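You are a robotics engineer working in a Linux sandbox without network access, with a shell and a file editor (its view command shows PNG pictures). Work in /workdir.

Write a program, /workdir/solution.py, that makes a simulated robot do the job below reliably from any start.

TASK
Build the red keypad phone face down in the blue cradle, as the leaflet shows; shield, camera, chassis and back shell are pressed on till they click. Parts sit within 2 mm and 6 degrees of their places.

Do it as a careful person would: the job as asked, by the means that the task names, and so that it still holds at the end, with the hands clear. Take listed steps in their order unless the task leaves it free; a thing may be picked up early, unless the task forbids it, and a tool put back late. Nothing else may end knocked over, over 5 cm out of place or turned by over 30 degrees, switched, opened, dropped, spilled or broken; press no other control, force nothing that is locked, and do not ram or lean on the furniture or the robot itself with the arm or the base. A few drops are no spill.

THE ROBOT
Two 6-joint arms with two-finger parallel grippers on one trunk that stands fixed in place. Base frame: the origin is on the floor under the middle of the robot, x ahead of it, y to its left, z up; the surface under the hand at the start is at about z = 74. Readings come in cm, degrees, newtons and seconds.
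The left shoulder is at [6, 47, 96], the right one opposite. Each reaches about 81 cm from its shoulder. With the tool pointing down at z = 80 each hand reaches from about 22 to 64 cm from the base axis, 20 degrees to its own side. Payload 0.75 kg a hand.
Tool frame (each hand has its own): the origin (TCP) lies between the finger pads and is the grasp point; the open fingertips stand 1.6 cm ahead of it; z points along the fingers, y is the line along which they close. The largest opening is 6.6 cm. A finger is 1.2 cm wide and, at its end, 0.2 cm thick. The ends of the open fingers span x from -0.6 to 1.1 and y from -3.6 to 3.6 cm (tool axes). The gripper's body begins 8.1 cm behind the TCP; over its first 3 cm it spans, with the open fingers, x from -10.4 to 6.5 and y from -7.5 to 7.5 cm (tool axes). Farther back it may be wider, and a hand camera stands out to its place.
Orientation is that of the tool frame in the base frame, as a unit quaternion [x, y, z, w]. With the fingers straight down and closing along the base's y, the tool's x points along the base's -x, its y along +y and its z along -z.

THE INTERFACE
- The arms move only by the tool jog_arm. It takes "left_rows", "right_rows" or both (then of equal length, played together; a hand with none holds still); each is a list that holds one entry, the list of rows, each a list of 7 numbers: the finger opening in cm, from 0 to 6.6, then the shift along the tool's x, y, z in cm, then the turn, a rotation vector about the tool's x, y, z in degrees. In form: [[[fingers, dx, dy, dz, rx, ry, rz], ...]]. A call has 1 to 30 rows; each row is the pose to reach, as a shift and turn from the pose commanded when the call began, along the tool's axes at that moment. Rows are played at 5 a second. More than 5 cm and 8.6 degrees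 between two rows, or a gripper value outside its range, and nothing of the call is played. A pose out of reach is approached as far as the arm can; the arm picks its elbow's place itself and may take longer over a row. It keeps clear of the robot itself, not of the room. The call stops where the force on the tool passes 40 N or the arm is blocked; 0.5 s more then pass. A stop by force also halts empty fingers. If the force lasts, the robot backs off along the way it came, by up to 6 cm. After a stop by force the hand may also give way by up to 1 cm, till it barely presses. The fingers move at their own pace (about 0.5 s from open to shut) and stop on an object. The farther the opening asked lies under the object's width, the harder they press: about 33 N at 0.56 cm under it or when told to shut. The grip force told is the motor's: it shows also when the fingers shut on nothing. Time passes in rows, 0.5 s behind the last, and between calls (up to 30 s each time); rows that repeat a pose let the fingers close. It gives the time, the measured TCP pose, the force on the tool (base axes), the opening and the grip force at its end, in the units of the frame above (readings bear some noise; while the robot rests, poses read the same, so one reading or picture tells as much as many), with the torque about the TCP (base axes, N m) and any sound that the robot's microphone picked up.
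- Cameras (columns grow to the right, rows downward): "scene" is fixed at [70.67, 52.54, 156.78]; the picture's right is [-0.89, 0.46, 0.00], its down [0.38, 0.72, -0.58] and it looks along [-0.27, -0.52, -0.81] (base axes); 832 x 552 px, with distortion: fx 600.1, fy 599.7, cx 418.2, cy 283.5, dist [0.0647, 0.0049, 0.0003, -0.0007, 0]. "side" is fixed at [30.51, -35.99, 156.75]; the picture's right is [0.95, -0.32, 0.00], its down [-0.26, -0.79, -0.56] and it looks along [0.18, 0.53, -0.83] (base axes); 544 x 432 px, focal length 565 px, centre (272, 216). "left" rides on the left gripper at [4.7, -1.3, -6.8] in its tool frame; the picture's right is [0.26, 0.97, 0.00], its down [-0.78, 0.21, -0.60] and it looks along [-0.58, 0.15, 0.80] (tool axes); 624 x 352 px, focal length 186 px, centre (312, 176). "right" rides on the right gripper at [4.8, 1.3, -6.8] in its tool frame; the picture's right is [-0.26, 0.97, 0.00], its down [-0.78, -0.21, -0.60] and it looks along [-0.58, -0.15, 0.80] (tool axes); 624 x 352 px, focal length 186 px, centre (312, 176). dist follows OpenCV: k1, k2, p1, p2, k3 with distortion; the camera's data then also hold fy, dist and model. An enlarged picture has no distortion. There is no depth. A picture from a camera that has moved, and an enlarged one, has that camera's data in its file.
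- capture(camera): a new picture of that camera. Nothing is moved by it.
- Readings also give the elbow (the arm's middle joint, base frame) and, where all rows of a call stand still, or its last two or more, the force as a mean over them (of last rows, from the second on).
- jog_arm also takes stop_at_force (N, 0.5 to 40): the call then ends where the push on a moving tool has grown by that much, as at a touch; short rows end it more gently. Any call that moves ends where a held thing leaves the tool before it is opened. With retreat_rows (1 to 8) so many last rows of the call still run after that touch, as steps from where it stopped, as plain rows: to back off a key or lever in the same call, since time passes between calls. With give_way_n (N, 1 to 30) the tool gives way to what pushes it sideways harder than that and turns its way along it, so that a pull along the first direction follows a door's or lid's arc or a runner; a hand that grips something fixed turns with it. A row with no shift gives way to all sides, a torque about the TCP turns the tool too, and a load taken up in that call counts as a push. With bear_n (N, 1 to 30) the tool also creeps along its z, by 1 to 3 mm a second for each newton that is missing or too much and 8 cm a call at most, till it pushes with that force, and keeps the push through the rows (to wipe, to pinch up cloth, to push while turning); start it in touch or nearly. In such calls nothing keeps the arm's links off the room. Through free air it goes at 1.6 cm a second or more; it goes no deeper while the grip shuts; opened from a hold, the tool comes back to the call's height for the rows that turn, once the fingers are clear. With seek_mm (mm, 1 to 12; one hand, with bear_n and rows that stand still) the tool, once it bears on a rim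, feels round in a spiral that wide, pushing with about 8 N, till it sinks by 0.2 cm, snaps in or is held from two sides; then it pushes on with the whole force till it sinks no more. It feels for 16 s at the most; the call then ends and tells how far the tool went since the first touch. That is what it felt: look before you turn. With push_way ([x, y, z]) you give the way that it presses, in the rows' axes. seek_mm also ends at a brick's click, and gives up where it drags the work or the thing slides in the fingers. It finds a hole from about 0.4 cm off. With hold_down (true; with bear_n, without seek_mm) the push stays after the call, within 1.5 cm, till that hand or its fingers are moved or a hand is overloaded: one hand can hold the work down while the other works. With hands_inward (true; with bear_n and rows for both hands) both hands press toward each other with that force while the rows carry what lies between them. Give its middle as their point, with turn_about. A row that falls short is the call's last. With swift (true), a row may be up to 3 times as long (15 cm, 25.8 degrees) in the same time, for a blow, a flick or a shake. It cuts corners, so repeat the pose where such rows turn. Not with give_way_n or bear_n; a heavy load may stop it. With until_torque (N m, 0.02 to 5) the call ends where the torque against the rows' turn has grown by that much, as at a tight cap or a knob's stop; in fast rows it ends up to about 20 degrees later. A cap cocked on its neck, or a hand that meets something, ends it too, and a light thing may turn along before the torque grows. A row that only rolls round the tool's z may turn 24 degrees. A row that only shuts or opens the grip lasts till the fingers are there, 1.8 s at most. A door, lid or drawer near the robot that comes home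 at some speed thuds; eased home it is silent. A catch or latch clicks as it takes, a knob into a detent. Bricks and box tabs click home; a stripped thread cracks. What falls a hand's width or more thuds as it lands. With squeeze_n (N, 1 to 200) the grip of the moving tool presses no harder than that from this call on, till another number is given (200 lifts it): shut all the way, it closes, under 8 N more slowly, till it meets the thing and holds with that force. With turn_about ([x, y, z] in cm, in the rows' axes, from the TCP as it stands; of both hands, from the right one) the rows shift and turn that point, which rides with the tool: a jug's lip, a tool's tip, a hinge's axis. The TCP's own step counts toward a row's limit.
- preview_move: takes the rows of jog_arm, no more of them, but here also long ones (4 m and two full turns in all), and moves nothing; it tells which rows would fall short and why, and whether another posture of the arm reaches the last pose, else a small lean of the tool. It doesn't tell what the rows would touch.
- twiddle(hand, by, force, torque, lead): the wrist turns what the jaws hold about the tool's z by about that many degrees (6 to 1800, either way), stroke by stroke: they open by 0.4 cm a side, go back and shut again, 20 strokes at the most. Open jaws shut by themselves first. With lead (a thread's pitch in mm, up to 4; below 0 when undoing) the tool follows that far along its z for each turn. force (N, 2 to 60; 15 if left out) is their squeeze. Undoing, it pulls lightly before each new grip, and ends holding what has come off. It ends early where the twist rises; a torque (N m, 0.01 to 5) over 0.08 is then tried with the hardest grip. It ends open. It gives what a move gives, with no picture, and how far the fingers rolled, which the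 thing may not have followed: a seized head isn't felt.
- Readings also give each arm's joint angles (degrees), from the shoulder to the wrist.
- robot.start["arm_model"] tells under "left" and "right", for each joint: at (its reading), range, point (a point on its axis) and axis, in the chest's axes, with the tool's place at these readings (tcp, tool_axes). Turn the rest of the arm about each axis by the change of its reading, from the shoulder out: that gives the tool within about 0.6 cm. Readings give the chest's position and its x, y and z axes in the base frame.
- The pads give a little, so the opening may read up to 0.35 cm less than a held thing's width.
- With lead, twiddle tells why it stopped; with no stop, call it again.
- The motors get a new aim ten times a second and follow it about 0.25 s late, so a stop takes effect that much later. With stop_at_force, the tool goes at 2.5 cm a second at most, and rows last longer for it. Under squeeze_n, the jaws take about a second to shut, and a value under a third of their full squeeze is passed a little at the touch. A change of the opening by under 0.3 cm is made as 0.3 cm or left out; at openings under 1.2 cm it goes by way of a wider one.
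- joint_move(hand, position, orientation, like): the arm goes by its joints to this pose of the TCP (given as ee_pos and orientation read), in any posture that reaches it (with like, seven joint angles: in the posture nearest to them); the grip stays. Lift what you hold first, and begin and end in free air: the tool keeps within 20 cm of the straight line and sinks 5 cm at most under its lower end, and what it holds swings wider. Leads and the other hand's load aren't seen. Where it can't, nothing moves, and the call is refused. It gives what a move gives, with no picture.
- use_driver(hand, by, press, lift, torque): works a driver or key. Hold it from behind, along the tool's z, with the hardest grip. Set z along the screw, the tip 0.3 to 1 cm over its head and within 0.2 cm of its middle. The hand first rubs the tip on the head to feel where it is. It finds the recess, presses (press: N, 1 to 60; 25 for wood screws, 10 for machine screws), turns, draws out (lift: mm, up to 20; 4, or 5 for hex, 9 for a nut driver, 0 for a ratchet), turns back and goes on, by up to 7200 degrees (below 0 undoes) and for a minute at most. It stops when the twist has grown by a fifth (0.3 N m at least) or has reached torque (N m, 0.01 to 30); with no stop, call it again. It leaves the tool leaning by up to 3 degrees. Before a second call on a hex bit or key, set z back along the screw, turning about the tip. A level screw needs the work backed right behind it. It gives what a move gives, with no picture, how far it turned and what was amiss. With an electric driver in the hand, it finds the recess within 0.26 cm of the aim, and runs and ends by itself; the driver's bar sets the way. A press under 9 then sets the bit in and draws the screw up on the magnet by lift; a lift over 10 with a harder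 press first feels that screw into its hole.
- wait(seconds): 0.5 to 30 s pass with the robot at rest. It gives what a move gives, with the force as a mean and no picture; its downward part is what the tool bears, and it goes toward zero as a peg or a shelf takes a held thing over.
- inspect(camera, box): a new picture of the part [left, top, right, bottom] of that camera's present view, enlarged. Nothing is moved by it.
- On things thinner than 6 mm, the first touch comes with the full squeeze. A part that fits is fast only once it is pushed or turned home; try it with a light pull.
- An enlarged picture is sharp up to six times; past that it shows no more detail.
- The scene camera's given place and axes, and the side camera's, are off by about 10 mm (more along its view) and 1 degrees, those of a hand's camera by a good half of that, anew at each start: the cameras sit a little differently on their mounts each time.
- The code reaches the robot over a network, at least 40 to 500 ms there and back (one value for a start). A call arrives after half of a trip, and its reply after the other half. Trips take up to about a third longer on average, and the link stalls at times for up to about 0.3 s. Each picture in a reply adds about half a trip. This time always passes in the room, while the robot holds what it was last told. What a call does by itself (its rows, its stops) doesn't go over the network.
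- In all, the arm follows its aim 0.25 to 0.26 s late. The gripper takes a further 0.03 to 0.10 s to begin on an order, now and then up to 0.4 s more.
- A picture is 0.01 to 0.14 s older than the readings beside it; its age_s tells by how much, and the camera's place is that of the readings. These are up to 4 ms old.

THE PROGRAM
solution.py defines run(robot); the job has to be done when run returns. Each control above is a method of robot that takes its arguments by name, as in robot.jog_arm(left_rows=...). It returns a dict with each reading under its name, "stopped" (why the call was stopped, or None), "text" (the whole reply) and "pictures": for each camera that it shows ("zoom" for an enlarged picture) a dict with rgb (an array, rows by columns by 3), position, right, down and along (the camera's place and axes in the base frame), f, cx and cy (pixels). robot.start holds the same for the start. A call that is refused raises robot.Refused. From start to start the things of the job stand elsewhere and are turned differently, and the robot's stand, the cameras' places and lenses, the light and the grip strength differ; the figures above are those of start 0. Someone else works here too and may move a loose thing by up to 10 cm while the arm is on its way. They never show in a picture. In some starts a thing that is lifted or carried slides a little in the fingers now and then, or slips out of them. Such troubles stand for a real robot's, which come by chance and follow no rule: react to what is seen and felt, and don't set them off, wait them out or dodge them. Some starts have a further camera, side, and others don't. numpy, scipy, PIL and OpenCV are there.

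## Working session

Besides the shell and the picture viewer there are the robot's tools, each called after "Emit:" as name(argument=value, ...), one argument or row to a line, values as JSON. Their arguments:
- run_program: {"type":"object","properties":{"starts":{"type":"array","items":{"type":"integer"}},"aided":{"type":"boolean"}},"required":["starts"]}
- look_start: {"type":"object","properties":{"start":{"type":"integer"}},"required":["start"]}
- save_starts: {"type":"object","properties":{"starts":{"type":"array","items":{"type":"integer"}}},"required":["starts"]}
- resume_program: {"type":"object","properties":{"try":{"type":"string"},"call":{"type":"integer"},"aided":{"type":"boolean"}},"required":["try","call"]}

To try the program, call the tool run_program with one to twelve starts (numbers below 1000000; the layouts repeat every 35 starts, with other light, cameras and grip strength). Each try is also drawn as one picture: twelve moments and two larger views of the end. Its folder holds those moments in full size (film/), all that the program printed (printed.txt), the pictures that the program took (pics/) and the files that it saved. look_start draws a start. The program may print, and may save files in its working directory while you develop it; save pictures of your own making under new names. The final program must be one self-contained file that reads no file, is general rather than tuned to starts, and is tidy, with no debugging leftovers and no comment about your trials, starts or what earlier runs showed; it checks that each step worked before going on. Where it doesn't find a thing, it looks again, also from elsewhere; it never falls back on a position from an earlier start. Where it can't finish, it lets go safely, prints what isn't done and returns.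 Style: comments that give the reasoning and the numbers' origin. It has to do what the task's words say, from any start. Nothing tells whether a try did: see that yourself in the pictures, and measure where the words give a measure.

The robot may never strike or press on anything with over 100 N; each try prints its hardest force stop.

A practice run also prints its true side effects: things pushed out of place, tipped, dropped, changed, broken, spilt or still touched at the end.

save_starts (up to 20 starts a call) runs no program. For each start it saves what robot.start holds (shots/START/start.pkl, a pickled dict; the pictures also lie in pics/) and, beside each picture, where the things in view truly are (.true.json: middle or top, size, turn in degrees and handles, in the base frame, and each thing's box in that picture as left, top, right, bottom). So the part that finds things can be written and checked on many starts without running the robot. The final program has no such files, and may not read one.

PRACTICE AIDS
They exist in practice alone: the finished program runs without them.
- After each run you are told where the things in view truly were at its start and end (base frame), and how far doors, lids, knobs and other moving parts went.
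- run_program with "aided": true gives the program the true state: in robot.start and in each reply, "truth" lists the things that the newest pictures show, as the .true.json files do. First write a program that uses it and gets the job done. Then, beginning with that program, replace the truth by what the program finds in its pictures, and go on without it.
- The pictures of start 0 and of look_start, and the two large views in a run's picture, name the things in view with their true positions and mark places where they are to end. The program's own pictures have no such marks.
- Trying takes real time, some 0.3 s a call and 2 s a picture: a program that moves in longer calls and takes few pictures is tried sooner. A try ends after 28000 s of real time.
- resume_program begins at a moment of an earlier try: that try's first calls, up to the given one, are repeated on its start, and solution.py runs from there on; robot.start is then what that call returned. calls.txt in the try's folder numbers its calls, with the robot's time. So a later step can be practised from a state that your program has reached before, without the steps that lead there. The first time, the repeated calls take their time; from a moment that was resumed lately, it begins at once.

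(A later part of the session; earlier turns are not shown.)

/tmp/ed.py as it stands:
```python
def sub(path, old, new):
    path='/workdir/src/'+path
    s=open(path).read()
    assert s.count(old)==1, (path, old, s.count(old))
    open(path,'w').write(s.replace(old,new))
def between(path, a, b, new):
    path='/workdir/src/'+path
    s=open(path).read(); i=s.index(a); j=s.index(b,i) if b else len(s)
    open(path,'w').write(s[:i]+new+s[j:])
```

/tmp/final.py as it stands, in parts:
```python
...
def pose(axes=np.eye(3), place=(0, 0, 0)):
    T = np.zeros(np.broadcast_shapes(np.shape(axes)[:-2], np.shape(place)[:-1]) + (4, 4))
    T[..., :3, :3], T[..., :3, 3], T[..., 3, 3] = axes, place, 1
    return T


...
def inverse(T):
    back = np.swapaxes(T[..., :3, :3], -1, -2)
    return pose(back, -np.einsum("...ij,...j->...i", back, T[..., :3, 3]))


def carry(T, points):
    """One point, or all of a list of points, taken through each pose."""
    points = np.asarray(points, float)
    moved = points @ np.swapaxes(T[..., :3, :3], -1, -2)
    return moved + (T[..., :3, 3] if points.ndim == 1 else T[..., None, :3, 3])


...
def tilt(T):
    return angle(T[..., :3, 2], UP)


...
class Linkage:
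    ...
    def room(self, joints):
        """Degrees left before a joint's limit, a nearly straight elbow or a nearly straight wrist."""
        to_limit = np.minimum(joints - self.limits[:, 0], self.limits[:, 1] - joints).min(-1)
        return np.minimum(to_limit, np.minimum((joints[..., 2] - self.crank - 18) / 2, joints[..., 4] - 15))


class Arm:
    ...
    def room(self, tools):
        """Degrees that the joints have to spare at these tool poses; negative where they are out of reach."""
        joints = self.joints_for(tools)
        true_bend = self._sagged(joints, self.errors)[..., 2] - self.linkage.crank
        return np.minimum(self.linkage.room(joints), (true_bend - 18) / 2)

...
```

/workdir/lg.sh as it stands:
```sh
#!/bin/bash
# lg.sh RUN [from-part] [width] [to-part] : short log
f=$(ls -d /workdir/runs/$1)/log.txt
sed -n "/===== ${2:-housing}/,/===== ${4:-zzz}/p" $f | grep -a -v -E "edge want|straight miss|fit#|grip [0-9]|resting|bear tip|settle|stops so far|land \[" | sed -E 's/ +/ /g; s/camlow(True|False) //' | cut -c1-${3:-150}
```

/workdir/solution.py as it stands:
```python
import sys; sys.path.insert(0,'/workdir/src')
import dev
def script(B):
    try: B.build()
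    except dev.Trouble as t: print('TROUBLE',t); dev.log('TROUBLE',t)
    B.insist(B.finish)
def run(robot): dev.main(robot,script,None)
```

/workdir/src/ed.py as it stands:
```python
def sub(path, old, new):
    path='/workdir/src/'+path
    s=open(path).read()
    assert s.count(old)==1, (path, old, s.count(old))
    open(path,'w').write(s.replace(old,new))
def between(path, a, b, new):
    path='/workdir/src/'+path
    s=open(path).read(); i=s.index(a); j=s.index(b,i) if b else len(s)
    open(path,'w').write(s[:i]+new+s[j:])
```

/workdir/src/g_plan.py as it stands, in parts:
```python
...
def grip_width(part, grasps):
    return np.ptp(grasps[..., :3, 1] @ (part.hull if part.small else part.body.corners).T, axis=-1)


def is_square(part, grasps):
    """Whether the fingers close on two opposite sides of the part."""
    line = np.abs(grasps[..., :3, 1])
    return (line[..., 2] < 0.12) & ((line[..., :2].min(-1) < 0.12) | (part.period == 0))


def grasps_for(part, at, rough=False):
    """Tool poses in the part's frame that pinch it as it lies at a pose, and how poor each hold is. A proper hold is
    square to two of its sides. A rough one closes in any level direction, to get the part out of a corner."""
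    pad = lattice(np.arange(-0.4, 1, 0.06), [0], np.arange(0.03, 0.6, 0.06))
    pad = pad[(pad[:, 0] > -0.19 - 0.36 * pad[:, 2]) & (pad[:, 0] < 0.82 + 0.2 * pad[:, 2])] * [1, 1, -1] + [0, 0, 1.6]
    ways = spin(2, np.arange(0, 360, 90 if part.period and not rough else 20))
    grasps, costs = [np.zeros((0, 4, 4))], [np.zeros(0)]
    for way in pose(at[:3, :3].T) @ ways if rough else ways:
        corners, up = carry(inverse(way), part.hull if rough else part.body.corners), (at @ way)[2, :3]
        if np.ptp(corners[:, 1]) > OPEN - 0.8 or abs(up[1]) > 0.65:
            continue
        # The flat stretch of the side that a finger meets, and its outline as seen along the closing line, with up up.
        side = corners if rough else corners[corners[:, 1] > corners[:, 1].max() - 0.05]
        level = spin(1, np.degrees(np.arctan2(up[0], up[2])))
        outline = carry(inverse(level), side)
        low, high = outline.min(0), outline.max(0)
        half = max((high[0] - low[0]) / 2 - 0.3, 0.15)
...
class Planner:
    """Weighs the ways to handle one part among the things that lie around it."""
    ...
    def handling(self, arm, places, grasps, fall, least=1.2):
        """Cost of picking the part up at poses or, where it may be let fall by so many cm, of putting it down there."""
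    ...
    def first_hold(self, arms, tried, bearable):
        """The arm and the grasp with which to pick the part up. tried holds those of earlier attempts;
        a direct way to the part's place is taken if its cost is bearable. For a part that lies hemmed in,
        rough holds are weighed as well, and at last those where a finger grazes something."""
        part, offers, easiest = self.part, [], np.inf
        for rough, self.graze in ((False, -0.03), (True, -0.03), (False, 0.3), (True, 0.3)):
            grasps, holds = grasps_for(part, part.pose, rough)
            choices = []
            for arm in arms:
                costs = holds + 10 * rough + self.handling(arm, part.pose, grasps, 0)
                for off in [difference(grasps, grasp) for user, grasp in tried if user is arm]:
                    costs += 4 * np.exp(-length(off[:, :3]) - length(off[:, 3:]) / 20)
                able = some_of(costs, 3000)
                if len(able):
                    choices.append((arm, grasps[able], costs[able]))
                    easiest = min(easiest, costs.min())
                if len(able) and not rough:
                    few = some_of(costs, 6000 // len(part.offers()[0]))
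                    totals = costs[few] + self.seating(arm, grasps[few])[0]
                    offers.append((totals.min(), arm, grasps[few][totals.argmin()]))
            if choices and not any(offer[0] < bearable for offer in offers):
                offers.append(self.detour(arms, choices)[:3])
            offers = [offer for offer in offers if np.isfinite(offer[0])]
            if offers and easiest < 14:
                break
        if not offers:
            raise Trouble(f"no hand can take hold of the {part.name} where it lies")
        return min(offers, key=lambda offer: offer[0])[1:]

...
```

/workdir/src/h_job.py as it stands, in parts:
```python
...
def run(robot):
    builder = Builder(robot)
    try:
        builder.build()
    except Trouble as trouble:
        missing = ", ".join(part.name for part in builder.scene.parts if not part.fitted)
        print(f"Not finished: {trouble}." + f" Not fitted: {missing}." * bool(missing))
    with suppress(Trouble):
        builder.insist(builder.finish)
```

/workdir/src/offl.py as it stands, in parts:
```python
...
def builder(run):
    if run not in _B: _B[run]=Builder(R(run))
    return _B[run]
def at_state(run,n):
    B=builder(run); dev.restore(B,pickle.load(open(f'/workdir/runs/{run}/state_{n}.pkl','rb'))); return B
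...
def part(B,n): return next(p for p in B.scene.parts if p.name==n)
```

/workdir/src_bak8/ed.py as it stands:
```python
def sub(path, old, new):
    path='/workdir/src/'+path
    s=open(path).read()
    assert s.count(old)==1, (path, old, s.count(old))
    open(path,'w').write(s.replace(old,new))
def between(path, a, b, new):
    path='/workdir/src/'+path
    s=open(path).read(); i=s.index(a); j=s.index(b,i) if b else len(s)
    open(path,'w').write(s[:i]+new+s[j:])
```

```bash
cd /workdir; python3 src/brief.py '044*'; grep -a -h "STOPPED" runs/044*/log.txt | cut -c1-120; ./py /tmp/st.py '44' 2>&1 | tail -22
```

```text
044_start110 1071 keypa@167:PlS^ earpi@225:PlS^ micro@279:PrdhPlS board@375:PrdhPlS shiel@461:PlxPlS!c camer@536:PrdhPlS!c batte@840:PrdhPlS[unconfirmed][REFIT] louds@954:h shell@963:Prd~dhPlS!c
044_start115 997 micro@245:PrdhPlS camer@454:PrdhPlS!c buzze@552:PrCxh????Pr[slip]PrxPrS batte@799:PrdhPrS
044_start116 953 displ@134:PlSh micro@302:PrdhPlS camer@494:PrdhPlS!c batte@779:PrdhPlS
044_start119 1021 shiel@416:PrShPlS!c buzze@598:Pr[slip]hPrS chass@668:PlS^!c lamp@792:PlOxPl[slip]hPldC~dCChPlS
044_start124 1135 micro@251:PrdhPlS board@340:PrxPrxhPrxPrxhPrdhPlS shiel@507:PldhPlS!c camer@603:PrdhPlS!c batte@898:PrdhPlS shell@1010:PrxPrdhPlS!c
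044_start125 1068 housi@81:PlxPldhPlS displ@177:PldhPldhPrS earpi@358:PldhPrS micro@446:PrdhPrS shiel@586:PrS^!c chass@764:PlS^!c batte@940:PrS[unconfirmed][REFIT] louds@989:h
044_start128 914 micro@262:PrdhPlS camer@458:PrdhPlS!c batte@754:PrdhPlS
044_start135 991 displ@125:PldhPrS^ earpi@353:PldhPrS camer@577:PrSh!c
044_start140 1084 displ@140:PlSh keypa@301:PlS[slip]h earpi@329:Pl[slip]hPlS micro@396:PrdhPlS camer@587:PrdhPlSh!c buzze@689:PlCxhPlS shell@944:PrxPrdhPlxPlS!c
044_start142 909 displ@125:PlS^ camer@469:Prd^hPlS!c shell@804:PrdhPlS!c
044_start143 1106 displ@131:PldhPldhPldhPrS earpi@327:PldhPrSh micro@420:PrS[slip]hPrS[slip]hPlS[unconfirmed][REFIT] housi@524:h camer@643:PrdhPrxhPrS!c lamp@915:PldhPlS
044_start144 912 micro@254:PrdhPlS camer@457:PrdhPlS!c shell@813:PrdhPlS!c
[596 753]     STOPPED stopped in row 1 (right hand): the held thing left the tool; the commanded pose is now the measure
[613 810]    STOPPED stopped in row 5 (right hand): the held thing left the tool; the commanded pose is now the measured
[810 1086]    STOPPED stopped in row 4 (left hand): the held thing left the tool; the commanded pose is now the measured
[322 424]    STOPPED stopped in row 6 (left hand): the held thing left the tool; the commanded pose is now the measured 
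[347 464]    STOPPED stopped in row 5 (left hand): the held thing left the tool; the commanded pose is now the measured 
[435 572]   STOPPED stopped in row 9 (right hand): the held thing left the tool; the commanded pose is now the measured 
[465 614]   STOPPED stopped in row 14 (right hand): the held thing left the tool; the commanded pose is now the measured
 battery n 12 lands 1.50 fail 0.00 calls 34
 board n 12 lands 1.00 fail 0.00 calls 26
 buzzer n 12 lands 1.00 fail 0.00 calls 25
 camera n 12 lands 1.00 fail 0.00 calls 26
 chassis n 12 lands 1.17 fail 0.00 calls 28
 display n 12 lands 2.58 fail 0.00 calls 54
 earpiece n 12 lands 1.08 fail 0.00 calls 27
 housing n 12 lands 1.00 fail 0.00 calls 24
 keypad n 11 lands 1.27 fail 0.00 calls 31
 lamp n 12 lands 1.00 fail 0.00 calls 28
 loudspeaker n 12 lands 1.00 fail 0.00 calls 25
 microphone n 12 lands 1.00 fail 0.00 calls 26
 shell n 12 lands 1.00 fail 0.00 calls 27
 shield n 13 lands 1.08 fail 0.08 calls 27
small,raised/.08 (False, 0) n 49 lands 1.06 fail 0.00 calls 27
small,raised/.08 (False, 1) n 15 lands 1.60 fail 0.00 calls 36
small,raised/.08 (False, 2) n 9 lands 1.67 fail 0.00 calls 38
small,raised/.08 (False, 3) n 10 lands 2.20 fail 0.00 calls 46
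small,raised/.08 (True, 0) n 59 lands 1.02 fail 0.00 calls 26
small,raised/.08 (True, 1) n 12 lands 1.08 fail 0.00 calls 26
small,raised/.08 (True, 2) n 11 lands 1.00 fail 0.00 calls 27
small,raised/.08 (True, 3) n 3 lands 1.00 fail 0.33 calls 27
```

```bash
cd /workdir; ./lg.sh 044_start124 board 170 shield | head -40; echo; grep -a -B1 -A14 "confirmed False" runs/044_start143/log.txt | grep -a -v "edge want\|straight miss" | cut -c1-200 | head -30
```

```text
[340 407] ===== board
[340 407] PICK board (6.52 -9.97 1.12 h0.1 t0.1) right lean24 room5.7 tip [-5.12 0.01 0.29] z0.09 w1.83
[362 448] picked False True gap 0.69
[362 448] PICK board (6.54 -10.01 1.11 h0.1 t0.2) right lean24 room5.0 tip [-5.16 0.01 0.19] z-0.02 w1.82
[384 477] picked False True gap 2.16
[384 477] hunt board
[388 484] find board True (6.84 -9.86 1.10 h0.7 t0.2)
[388 484] PICK board (6.84 -9.86 1.10 h0.7 t0.2) right lean32 room5.4 tip [-3.5 0.05 0.35] z0.09 w1.85
[407 522] picked False True gap 2.94
[407 522] PICK board (6.88 -9.86 1.10 h0.8 t0.2) right lean28 room5.2 tip [-4.32 0.06 0.31] z0.08 w1.86
[426 544] picked False True gap 0.08
[426 544] hunt board
[432 550] find board True (6.76 -10.20 1.10 h-9.2 t0.1)
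[432 550] PICK board (6.76 -10.20 1.10 h-9.2 t0.1) right lean48 room2.0 tip [ 0.71 -0.21 0.61] z0.22 w2.63
[446 572] picked True True gap 2.52 vs plan [-0.06 0.01 -0.05 -0.28 -0.35 -1.16]
[446 572] PUT board (-3.31 -9.21 1.21 h-0.1 t1.8) False room15.9
[449 577] aim [-0.17 -0.1 2.57 -0.69 -0.06 -0.16] raised -0.0
[452 580] aim [-0.09 -0.2 0.84 -0.33 -0.06 -0.51] raised -0.0
[460 593] put done False False (-3.34 -9.10 1.20 h-1.0 t1.2) off [-0.03 0.11 -0.01 0.58 -0.59 -0.82]
[460 593] hunt board
[463 599] find board True (-3.31 -8.99 1.11 h-1.2 t0.1)
[463 599] PICK board (-3.31 -8.99 1.11 h-1.2 t0.1) left lean24 room5.3 tip [0.71 0.27 0.36] z0.16 w2.63
[480 630] picked True True gap 2.52 vs plan [ 0.03 0.07 0.09 -0.16 0.07 -0.19]
[480 630] PUT board (-0.05 0.02 2.00 h0.8 t0.2) True room15.4
[483 633] aim [-0.01 0.12 2.97 0.31 -0.02 0.06] raised 0.0
[486 636] aim [-0.03 0.09 1.24 0.47 -0.1 0.18] raised 0.0
[494 644] aim [-0.14 0.12 0.85 0.4 0.01 0.57] raised -0.0
[507 658] put done True True (-0.05 -0.01 2.01 h0.8 t0.1) off [-0.01 -0. -0. 0.1 -0. 0.38]
[507 658] ===== shield

[524 683]   settle housing was [-0.12  0.03  0.06  0.08 -0.02 -0.15] 0.71 now 0.72
[524 683] confirmed False housing housing:0.72[-0.15  0.03  0.01] display:0.69[ 0.1  -0.    0.05] keypad:0.85[ 0.11 -0.01  0.02] earpiece:0.58[ 0.14 -0.05  0.01] microphone:0.85[0.06 0.04 0.05]
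[524 683] REFIT housing True [-0.15  0.03  0.01 -0.05 -0.04 -0.19]
[524 683]  ===== housing
[524 683]   hunt housing
[526 686]    fit#195 l agr0.75 inn [ 0.02  0.   -0.01  0.01  0.15  0.02] 
[527 686]     resting housing [-0.15  0.03  1.91] 2.85(-0.07 0.03 1.39 h-0.0 t0.0) 1.84(-0.00 -0.24 1.62 h-2.1 t3.1) 1.58(-0.31 -0.04 1.75 h176.9 t0.0)
[527 686]     resting housing [-0.07  0.03  1.89] 2.84(-0.04 0.01 1.39 h0.2 t0.0) 2.69(-0.06 0.02 1.45 h-0.5 t0.7) 1.65(-0.32 -0.04 1.75 h179.0 t0.0)
[527 686]     fit#198 l agr0.77 inn [ 0.    0.01 -0.   -0.01  0.01 -0.  ] 
[527 686]     fit#199 l agr0.76 inn [ 0.    0.01 -0.   -0.    0.   -0.  ] 
[527 686]      fit#200 l agr0.77 inn [ 0.    0.01 -0.   -0.    0.   -0.  ] 
[527 686]     settle housing was [-0.03  0.02  0.01  0.03  0.03 -0.23] 0.79 now 0.79
[527 686]    find housing True (-0.03 0.02 1.41 h-0.2 t0.0)
[527 686] refitted housing [-0.03  0.02  0.01  0.02  0.01 -0.23]
[527 686] confirm
[529 691]  fit#201 l agr0.75 inn [ 0.01 -0.02  0.01 -0.   -0.02 -0.02] keypa0.85 micro0.86
```

```bash
cd /workdir; ./lg.sh 044_start115 buzzer 150 chassis | head -50;  grep -a -B12 -A3 "confirmed False" runs/044_start110/log.txt | cut -c1-170
```

```text
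[552 692] ===== buzzer
[552 692] PICK buzzer (-2.17 -13.46 0.42 h0.7 t0.5) right lean16 room13.0 tip [-0.16 0.13 0.29] z0.15 w1.20
[556 704] CHECK FAILED buzzer 0.010048850302712797
[556 704] picked False False gap 6.6
[556 704] hunt buzzer
[561 710] find buzzer False (-2.18 -13.46 0.42 h0.8 t0.5)
[566 713] find buzzer False (-2.18 -13.46 0.42 h0.8 t0.5)
[571 717] find buzzer False (-2.18 -13.46 0.42 h0.8 t0.5)
[576 722] find buzzer False (-2.18 -13.46 0.42 h0.8 t0.5)
[579 726] find buzzer True (-1.94 -20.25 0.40 h0.7 t0.0)
[582 730] find buzzer True (-1.96 -20.28 0.40 h1.1 t0.1)
[582 730] PICK buzzer (-1.96 -20.28 0.40 h1.1 t0.1) right lean16 room16.1 tip [0.09 0.03 0.24] z0.10 w1.20
[596 753] STOPPED stopped in row 1 (right hand): the held thing left the tool; the commanded pose is now the measured one
[596 753] PICK buzzer (-1.98 -20.30 0.40 h1.2 t0.1) right lean16 room10.4 tip [-0.06 -0.05 0.24] z0.10 w1.20
[604 766] refind buzzer [ 0.27 0.2 0.22 0.31 -2.13 3.71]
[604 766] picked False True gap 6.6
[604 766] PICK buzzer (-1.66 -20.10 0.40 h4.6 t0.0) right lean16 room20.7 tip [ 0.09 -0.15 0.24] z0.10 w1.19
[627 790] picked True True gap 1.11 vs plan [ 0.02 -0.08 -0.02 -0.01 -0.33 -0.27]
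[627 790] PUT buzzer (-4.61 -1.36 2.16 h100.1 t0.3) True room8.8
[630 796] aim [-0.08 0.01 2.87 -0.1 -0.24 0. ] raised 0.1
[633 798] aim [-0.09 -0.27 0.93 -0.77 0.36 0. ] raised 0.11
[637 800] aim [-0.01 -0.09 0.76 -0.93 0.53 0. ] raised 0.12
[651 814] put done True True (-4.65 -1.35 2.14 h100.8 t0.1) off [-0.01 -0.03 0.01 -0.1 0.07 0. ]
[651 814] confirm
[657 817] confirmed True None board:0.79[ 0.03 -0.02 -0. ] buzzer:0.81[-0.01 -0.01 0. ]
[657 817] ===== chassis
[948 1392]    settle battery was [-0.03  0.02  0.12 -0.37 -0.36 -0.21] 0.77 now 0.75
[948 1392]  put done True True (0.38 0.01 2.71 h-0.4 t0.2) off [-0.02  0.01  0.   -0.07 -0.07 -0.26]
[948 1392] confirm
[950 1396]  fit#269 l agr0.77 inn [ 0.02 -0.01  0.02  0.1  -0.29 -0.1 ] louds0.78 batte0.83
[952 1396]   fit#270 l agr0.79 inn [ 0.01  0.01  0.    0.01 -0.01 -0.02] louds0.78 batte0.78
[952 1396]    fit#271 l agr0.79 inn [ 0.    0.    0.   -0.01  0.01  0.  ] louds0.78 batte0.78
[952 1396]   settle chassis was [-0.03 -0.01 -0.02  0.05 -0.42  0.18] 0.85 now 0.83
[954 1396]   fit#272 l agr0.71 inn [ 0.02 -0.01  0.01  0.01  0.07 -0.  ] louds0.59 batte0.71
[954 1396]    fit#273 l agr0.74 inn [ 0.    0.    0.   -0.    0.01 -0.01] louds0.70 batte0.71
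[954 1396]   refind loudspeaker [ 0.03  0.08  0.09  8.75 -2.73 -3.03]
[954 1396]    fit#274 l agr0.71 inn [ 0.  0.  0.  0.  0. -0.] louds0.59 batte0.70
[954 1396]   settle loudspeaker was [ 0.08  0.09  0.15  8.41 -2.92 -0.01] 0.70 kept
[954 1396] confirmed False loudspeaker chassis:0.81[-0.02 -0.01 -0.01] loudspeaker:0.70[0.08 0.09 0.15] lamp:0.76[-0.01 -0.   -0.01] battery:0.71[0.01 0.02 0.01]
[954 1396] REFIT loudspeaker True [ 0.08  0.09  0.15  8.41 -2.92 -0.01]
[954 1396]  ===== loudspeaker
[954 1396]   hunt loudspeaker
```

```bash
cd /workdir; ./py - <<'EOF'
from ed import *
sub('g_plan.py','''        corners, up = carry(inverse(way), part.hull if rough else part.body.corners), (at @ way)[2, :3]''','''        corners, up = carry(inverse(way), part.hull if rough and part.small else part.body.corners), (at @ way)[2, :3]''')
sub('g_plan.py','''                costs = holds + 10 * rough + self.handling(arm, part.pose, grasps, 0)''','''                # A rough hold swings the part round as the fingers close, which is the worse the longer it is.
                costs = holds + rough * (9 + part.size[0]) + self.handling(arm, part.pose, grasps, 0)''')
sub('h_job.py','''    except Trouble as trouble:''','''    except (Trouble, robot.Refused) as trouble:''')
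sub('h_job.py','''    with suppress(Trouble):
        builder.insist''','''    with suppress(Trouble, robot.Refused):
        builder.insist''')
EOF
cat src/offl.py; cat > /tmp/t1.py <<'EOF'
from offl import *
import time
for run,n,name in (('044_start124',340,'board'),):
    for k in range(5):
        B=at_state(run,n); p=part(B,name); t=time.time()
        arm,g=Planner(B.scene,p).first_hold(B.arms,[],9); T=p.pose@g
        print(arm.hand,carry(g,TIP),f'lean{180-tilt(T):.0f}',arm.room(T),is_square(p,g),grip_width(p,g),time.time()-t)
EOF
./py /tmp/t1.py
```

```text
# offline helpers: rebuild a Builder from a saved look
import sys,glob,pickle,os; sys.path.insert(0,'/workdir/src')
import dev
from h_job import *
class R:
    Refused=Exception
    def __init__(s,run): s.start=pickle.load(open(f'/workdir/runs/{run}/start.pkl','rb'))
_B={}
def builder(run):
    if run not in _B: _B[run]=Builder(R(run))
    return _B[run]
def at_state(run,n):
    B=builder(run); dev.restore(B,pickle.load(open(f'/workdir/runs/{run}/state_{n}.pkl','rb'))); return B
def at_look(run,n):
    f=n if isinstance(n,str) else glob.glob(f'/workdir/runs/{run}/look/{n:03}*.pkl')[0]
    d=pickle.load(open(f,'rb')); B=builder(run); dev.restore(B,d['state'])
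    return B,next(a for a in B.arms if a.hand==d['hand']),[dev.unpack(p) for p in d['pics']],d
def part(B,n): return next(p for p in B.scene.parts if p.name==n)
right [0.13 0.   0.55] lean48 3.687842700507474 True 1.82 1.919616460800171
right [0.13 0.   0.55] lean48 3.687842700507474 True 1.82 2.0549678802490234
right [0.13 0.   0.55] lean48 3.687842700507474 True 1.82 2.1956894397735596
right [0.13 0.   0.55] lean48 3.687842700507474 True 1.82 1.8300955295562744
right [0.13 0.   0.55] lean48 3.687842700507474 True 1.82 1.9870588779449463
```

```bash
cd /workdir; python3 build.py; rm -rf src_bak9; cp -r src src_bak9; cp solution.py /workdir/final_v1.py; sed -n 1,300p solution.py
```

```text
twice: []
undefined: set()
2172 lines; too long: []
"""Builds the red keypad phone face down in the blue cradle, in the order of the leaflet.

The joints' readings are off by several degrees, while the pockets leave half a millimetre. So everything is measured
with the hand cameras: models of the bench, the parts and the fingers are fitted to the edges in the pictures, and each
such fit also teaches the arm its own errors. A part is picked up, looked at in the fingers, lowered into its place by
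small steps, and looked at again. Where one hold can't do that, the part is laid down and taken afresh. The four push
fits are pressed on with the shut fingertips till their click is heard.

The file goes from the bottom up: geometry, models, vision, arm, parts and free space, scene, planning, and the job.
"""

from contextlib import suppress

import cv2
import numpy as np
from scipy.spatial import ConvexHull
from scipy.spatial.transform import Rotation

# ---------------------------------------------------------------- geometry
# Lengths are in cm and angles in degrees. Poses are 4 x 4 matrices; most helpers also take stacks of them.

UP = np.array([0.0, 0.0, 1.0])
DICE = np.random.default_rng(0)


class Trouble(Exception):
    """A step can't be done; the text says why."""


class Stopped(Exception):
    """A step has been cut short: the hand has met something, or a part has slipped in it."""


def pose(axes=np.eye(3), place=(0, 0, 0)):
    T = np.zeros(np.broadcast_shapes(np.shape(axes)[:-2], np.shape(place)[:-1]) + (4, 4))
    T[..., :3, :3], T[..., :3, 3], T[..., 3, 3] = axes, place, 1
    return T


def vector(x, y, z):
    return np.stack(np.broadcast_arrays(x, y, z), -1).astype(float)


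def shift(x, y, z):
    return pose(place=vector(x, y, z))


def spin(axis, degrees):
    """A turn about the x, y or z axis (0, 1, 2)."""
    T = pose(place=np.zeros(np.shape(degrees) + (3,)))
    i, j = (axis + 1) % 3, (axis + 2) % 3
    T[..., i, i] = T[..., j, j] = np.cos(np.radians(degrees))
    T[..., j, i] = np.sin(np.radians(degrees))
    T[..., i, j] = -T[..., j, i]
    return T


def inverse(T):
    back = np.swapaxes(T[..., :3, :3], -1, -2)
    return pose(back, -np.einsum("...ij,...j->...i", back, T[..., :3, 3]))


def carry(T, points):
    """One point, or all of a list of points, taken through each pose."""
    points = np.asarray(points, float)
    moved = points @ np.swapaxes(T[..., :3, :3], -1, -2)
    return moved + (T[..., :3, 3] if points.ndim == 1 else T[..., None, :3, 3])


def turn(vectors):
    """The rotation matrices of rotation vectors."""
    vectors = np.asarray(vectors, float)
    return Rotation.from_rotvec(vectors.reshape(-1, 3), degrees=True).as_matrix().reshape(vectors.shape + (3,))


def turn_vector(R):
    return Rotation.from_matrix(R.reshape(-1, 3, 3)).as_rotvec(degrees=True).reshape(R.shape[:-1])


def nudged(T, step, about=None):
    """T shifted by step[:3] and turned by step[3:] about a point (its origin if none), in outer axes."""
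    step = np.asarray(step, float)
    about = T[..., :3, 3] if about is None else about
    R = turn(step[..., 3:])
    return pose(R @ T[..., :3, :3], about + np.einsum("...ij,...j->...i", R, T[..., :3, 3] - about) + step[..., :3])


def difference(T, base):
    """The step that nudges base into T."""
    turning = turn_vector(T[..., :3, :3] @ np.swapaxes(base[..., :3, :3], -1, -2))
    return np.concatenate([T[..., :3, 3] - base[..., :3, 3], turning], -1)


def spread(*deviations):
    """The covariance of independent errors."""
    return np.diag(np.square(np.hstack(deviations).astype(float)))


def lattice(*axes):
    """All combinations of the values, one to a row."""
    return np.stack(np.meshgrid(*axes, indexing="ij"), -1).reshape(-1, len(axes))


def climb(score, middle, covariance, rounds=6, draws=300):
    """Find a high point of score by drawing candidates and narrowing down on the best tenth each round."""
    for _ in range(rounds):
        trials = DICE.multivariate_normal(middle, covariance, draws, method="eigh")
        trials[0] = middle
        values = score(trials)
        best = np.argsort(-values)[:draws // 10]
        middle = trials[best[:draws // 30]].mean(0)
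        covariance = 0.1 * covariance + np.cov(trials[best].T)
    return trials[best[0]], values[best[0]]


def length(v):
    return np.linalg.norm(v, axis=-1)


def unit(v):
    v = np.asarray(v, float)
    return v / np.maximum(length(v), 1e-12)[..., None]


def sine(degrees):
    return np.sin(np.radians(degrees))


def angle(a, b):
    return np.degrees(np.arccos(np.clip(np.sum(unit(a) * unit(b), -1), -1, 1)))


def heading(T):
    return np.degrees(np.arctan2(T[..., 1, 0] - T[..., 0, 1], T[..., 0, 0] + T[..., 1, 1]))


def tilt(T):
    return angle(T[..., :3, 2], UP)


class Solid:
    """A convex body between two polygons with matching corners (anticlockwise seen from above)."""

    def __init__(self, low, high, paint, flat=False, trust=1.0):
        low, high = np.asarray(low, float), np.asarray(high, float)
        n = len(low)
        self.paint, self.flat, self.trust = paint, flat, trust
        self.corners = np.vstack([low, high])
        self.middle = self.corners.mean(0)
        self.radius = length(self.corners - self.middle).max()
        ring = np.arange(n)
        after, before = (ring + 1) % n, (ring - 1) % n
        sides = unit(np.cross(high[after] - low, high - low[after]))
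        ends = [unit(np.cross(p - p.mean(0), p[after] - p.mean(0)).sum(0)) for p in (low, high)]
        self.normals = np.vstack([sides, *ends])
        spots = np.vstack([(low + high[after]) / 2, low.mean(0), high.mean(0)])
        self.normals *= np.sign(np.sum(self.normals * (spots - self.middle), 1))[:, None]
        self.offsets = (self.corners @ self.normals.T).max(0)
        # An edge is two corners and its two faces; a flat marking has only its upper outline.
        self.edges = np.c_[ring + n, after + n, ring, np.full(n, n + 1)]
        if not flat:
            self.edges = np.vstack([self.edges, np.c_[ring, after, ring, np.full(n, n)],
                                    np.c_[ring, ring + n, ring, before]])

    def pierce(self, origin, rays):
        """For rays from one point: how far each goes till it enters (inf if it misses), and through which face."""
        rate = rays @ self.normals.T
        with np.errstate(divide="ignore", invalid="ignore"):
            reach = (self.offsets - self.normals @ origin) / rate
        entries = np.where(rate < 0, reach, -np.inf)
        face = entries.argmax(1)
        entry = entries[np.arange(len(rays)), face]
        leave = np.where(rate >= 0, reach, np.inf).min(1)
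        return np.where((entry < leave) & (entry > 0), entry, np.inf), face

    def moved(self, T):
        return Solid(*np.split(carry(T, self.corners), 2), self.paint, self.flat, self.trust)


def oblong(x, y, long, wide, corner=0.0):
    """The outline of a rectangle with its middle at x, y and, if wanted, round corners."""
    outline = []
    for k, (sx, sy) in enumerate(((1, 1), (-1, 1), (-1, -1), (1, -1))):
        for a in np.radians(90 * k + (np.linspace(0, 90, 6) if corner else np.zeros(1))):
            outline.append([x + sx * (long / 2 - corner) + corner * np.cos(a),
                            y + sy * (wide / 2 - corner) + corner * np.sin(a)])
    return np.array(outline)


def circle(x, y, across):
    a = np.arange(20) * np.pi / 10
    # Corners 0.8 % beyond the circle put the polygon's sides on it on average.
    return np.c_[x + across * 0.504 * np.cos(a), y + across * 0.504 * np.sin(a)]


def around(corners, step):
    """Points along a closed outline, no farther apart than a step."""
    sides = zip(corners, np.roll(corners, 1, 0))
    return np.vstack([np.linspace(a, b, int(length(b - a) / step) + 1, False) for a, b in sides])


def prism(outline, bottom, top, paint, upper=None, **more):
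    upper = outline if upper is None else upper
    return Solid(np.c_[outline, np.full(len(outline), bottom)], np.c_[upper, np.full(len(upper), top)], paint, **more)


def marking(outline, height, paint, **more):
    return prism(outline, height, height + 0.003, paint, flat=True, **more)


class Thing:
    """Solids that move together; pose is in the frame of the scene, which is the cradle's."""

    def __init__(self, name, solids, at=None):
        self.name, self.solids = name, solids
        self.pose = np.eye(4) if at is None else at
        self.corners = np.vstack([s.corners for s in solids])
        self.low, self.high = self.corners.min(0), self.corners.max(0)
        self.middle, self.size = (self.low + self.high) / 2, self.high - self.low
        self.middles = np.array([s.middle for s in solids])
        self.radii = np.array([s.radius for s in solids])
        self.ends = np.vstack([s.corners[s.edges[:, :2]] for s in solids])
        self.edge_normals = np.vstack([s.normals[s.edges[:, 2:]] for s in solids])
        self.edge_solid = np.concatenate([np.full(len(s.edges), k) for k, s in enumerate(solids)])
        # Facets of a round wall meet at 18 degrees: such edges show only as the outline.
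        self.smooth = np.sum(self.edge_normals[:, 0] * self.edge_normals[:, 1], 1) > 0.9

    def centre(self):
        return carry(self.pose, self.middle)


# ------------------------------------------------------------------ models
# Sizes are in cm, measured in enlarged hand-camera pictures from several sides. Each part's origin is under
# its middle, with x toward the phone's top. The scene's origin is on the table under the cradle's middle.

# Colour of a level face in the usual light, how far its brightness may stray (metal mirrors the room),
# and how far its tint may stray if that is more than usual (the board is speckled with solder).
PAINTS = {
    "table": ((151, 152, 147), 0.35), "mat": ((128, 150, 165), 0.3), "blue": ((52, 81, 140), 0.3),
    "red": ((137, 47, 42), 0.3), "green": ((48, 85, 55), 0.3, 0.27), "grey": ((75, 77, 79), 0.3),
    "black": ((33, 33, 33), 0.45), "chip": ((38, 39, 39), 0.4), "key": ((59, 60, 60), 0.4),
    "finger": ((38, 38, 38), 0.5), "white": ((203, 200, 190), 0.3), "label": ((187, 185, 180), 0.3),
    "yellow": ((187, 156, 32), 0.3), "gold": ((168, 123, 45), 0.35), "orange": ((163, 119, 16), 0.4),
    "brass": ((142, 106, 39), 0.6), "steel": ((135, 134, 127), 0.7), "guide": ((108, 110, 108), 0.6),
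    "glass": ((69, 84, 94), 0.4), "scarlet": ((157, 44, 38), 0.3), "leaf": ((41, 115, 55), 0.3),
    "azure": ((47, 89, 164), 0.35), "hole": ((50, 58, 65), 0.8), "lens": ((33, 33, 37), 0.7)}
SIDES = (1, -1)
MAT, STAND, FILM = 0.4, 1.1, 0.003
# The low blocks on the mats that the parts are laid out on: x, y, length, width.
STANDS = {"housing": (6.5, 10.0, 12.6, 4.2), "display": (-6.0, 26.8, 5.2, 2.8), "keypad": (-6.0, 10.0, 4.4, 3.2),
          "earpiece": (-6.0, 20.75, 1.1, 0.7), "microphone": (-6.0, -18.45, 0.9, 0.7), "board": (6.5, -10.0, 11.6, 3.5),
          "shield": (-6.0, -13.35, 2.0, 1.4), "camera": (4.55, -26.25, 1.4, 0.7), "buzzer": (-6.0, -8.25, 1.4, 0.7),
          "chassis": (6.5, 19.0, 12.6, 4.2), "loudspeaker": (4.5, 26.8, 2.2, 0.8), "lamp": (-6.0, 16.05, 1.4, 0.7),
          "battery": (-6.0, -24.2, 5.6, 2.4), "shell": (6.5, -19.0, 12.6, 4.2)}


def block(x, y, long, wide, bottom, top, paint, corner=0, **more):
    return prism(oblong(x, y, long, wide, corner), bottom, top, paint, **more)


def disc(x, y, across, bottom, top, paint, **more):
    return prism(circle(x, y, across), bottom, top, paint, **more)


def patch(x, y, long, wide, height, paint, **more):
    return marking(oblong(x, y, long, wide), height, paint, **more)


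def spot(x, y, across, height, paint, **more):
    return marking(circle(x, y, across), height, paint, **more)


def frame(outer, inner, bottom, top, paint, **more):
    """A wall between two outlines, as convex pieces."""
    return [prism(np.array([outer[k - 1], outer[k], inner[k], inner[k - 1]]), bottom, top, paint, **more)
            for k in range(len(outer))]


def fence(x, y, long, wide, bottom, top, paint, thick=0.16):
    outer = oblong(x, y, long + 2 * thick, wide + 2 * thick)
    return frame(outer, oblong(x, y, long, wide), bottom, top, paint, trust=0.3)


def ring(x, y, across, bottom, top, paint):
    return frame(circle(x, y, across + 0.32), circle(x, y, across), bottom, top, paint, trust=0.3)


def bench():
    top = 1.39
    solids = [block(0, 0, 16.36, 8.75, 0, top, "blue", 0.57),
              marking(np.array([[8.08, 0], [7.13, 0.92], [7.13, -0.92]]), top, "white")]
    for a in SIDES:
        solids += [block(a * 6.52, 0, 0.49, 3.2, top, top + 0.36, "guide", trust=0.1),
                   block(1.98, a * 18.22, 23.56, 23.57, 0, MAT, "mat", 0.8),
                   disc(-1.3, a * 7.4, 0.57, MAT, MAT + 0.07, "steel"),
                   disc(12.84, a * 29.04, 0.57, MAT, MAT + 0.07, "steel")]
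        for b in SIDES:
            solids += [block(a * 4.61, b * 3.03, 1.21, 0.46, top, top + 0.36, "guide", trust=0.1),
                       disc(a * 7.43, b * 3.6, 0.56, top, top + 0.09, "steel")]
    return solids + [block(*stand, MAT, STAND, "mat", trust=0.15) for stand in STANDS.values()]
```

```bash
cd /workdir; python3 -c "import solution; print('ok')"; rm -rf __pycache__; grep -c "" solution.py; grep -n "open(\|import " solution.py
```

```text
ok
2172
12:from contextlib import suppress
14:import cv2
15:import numpy as np
16:from scipy.spatial import ConvexHull
17:from scipy.spatial.transform import Rotation
```

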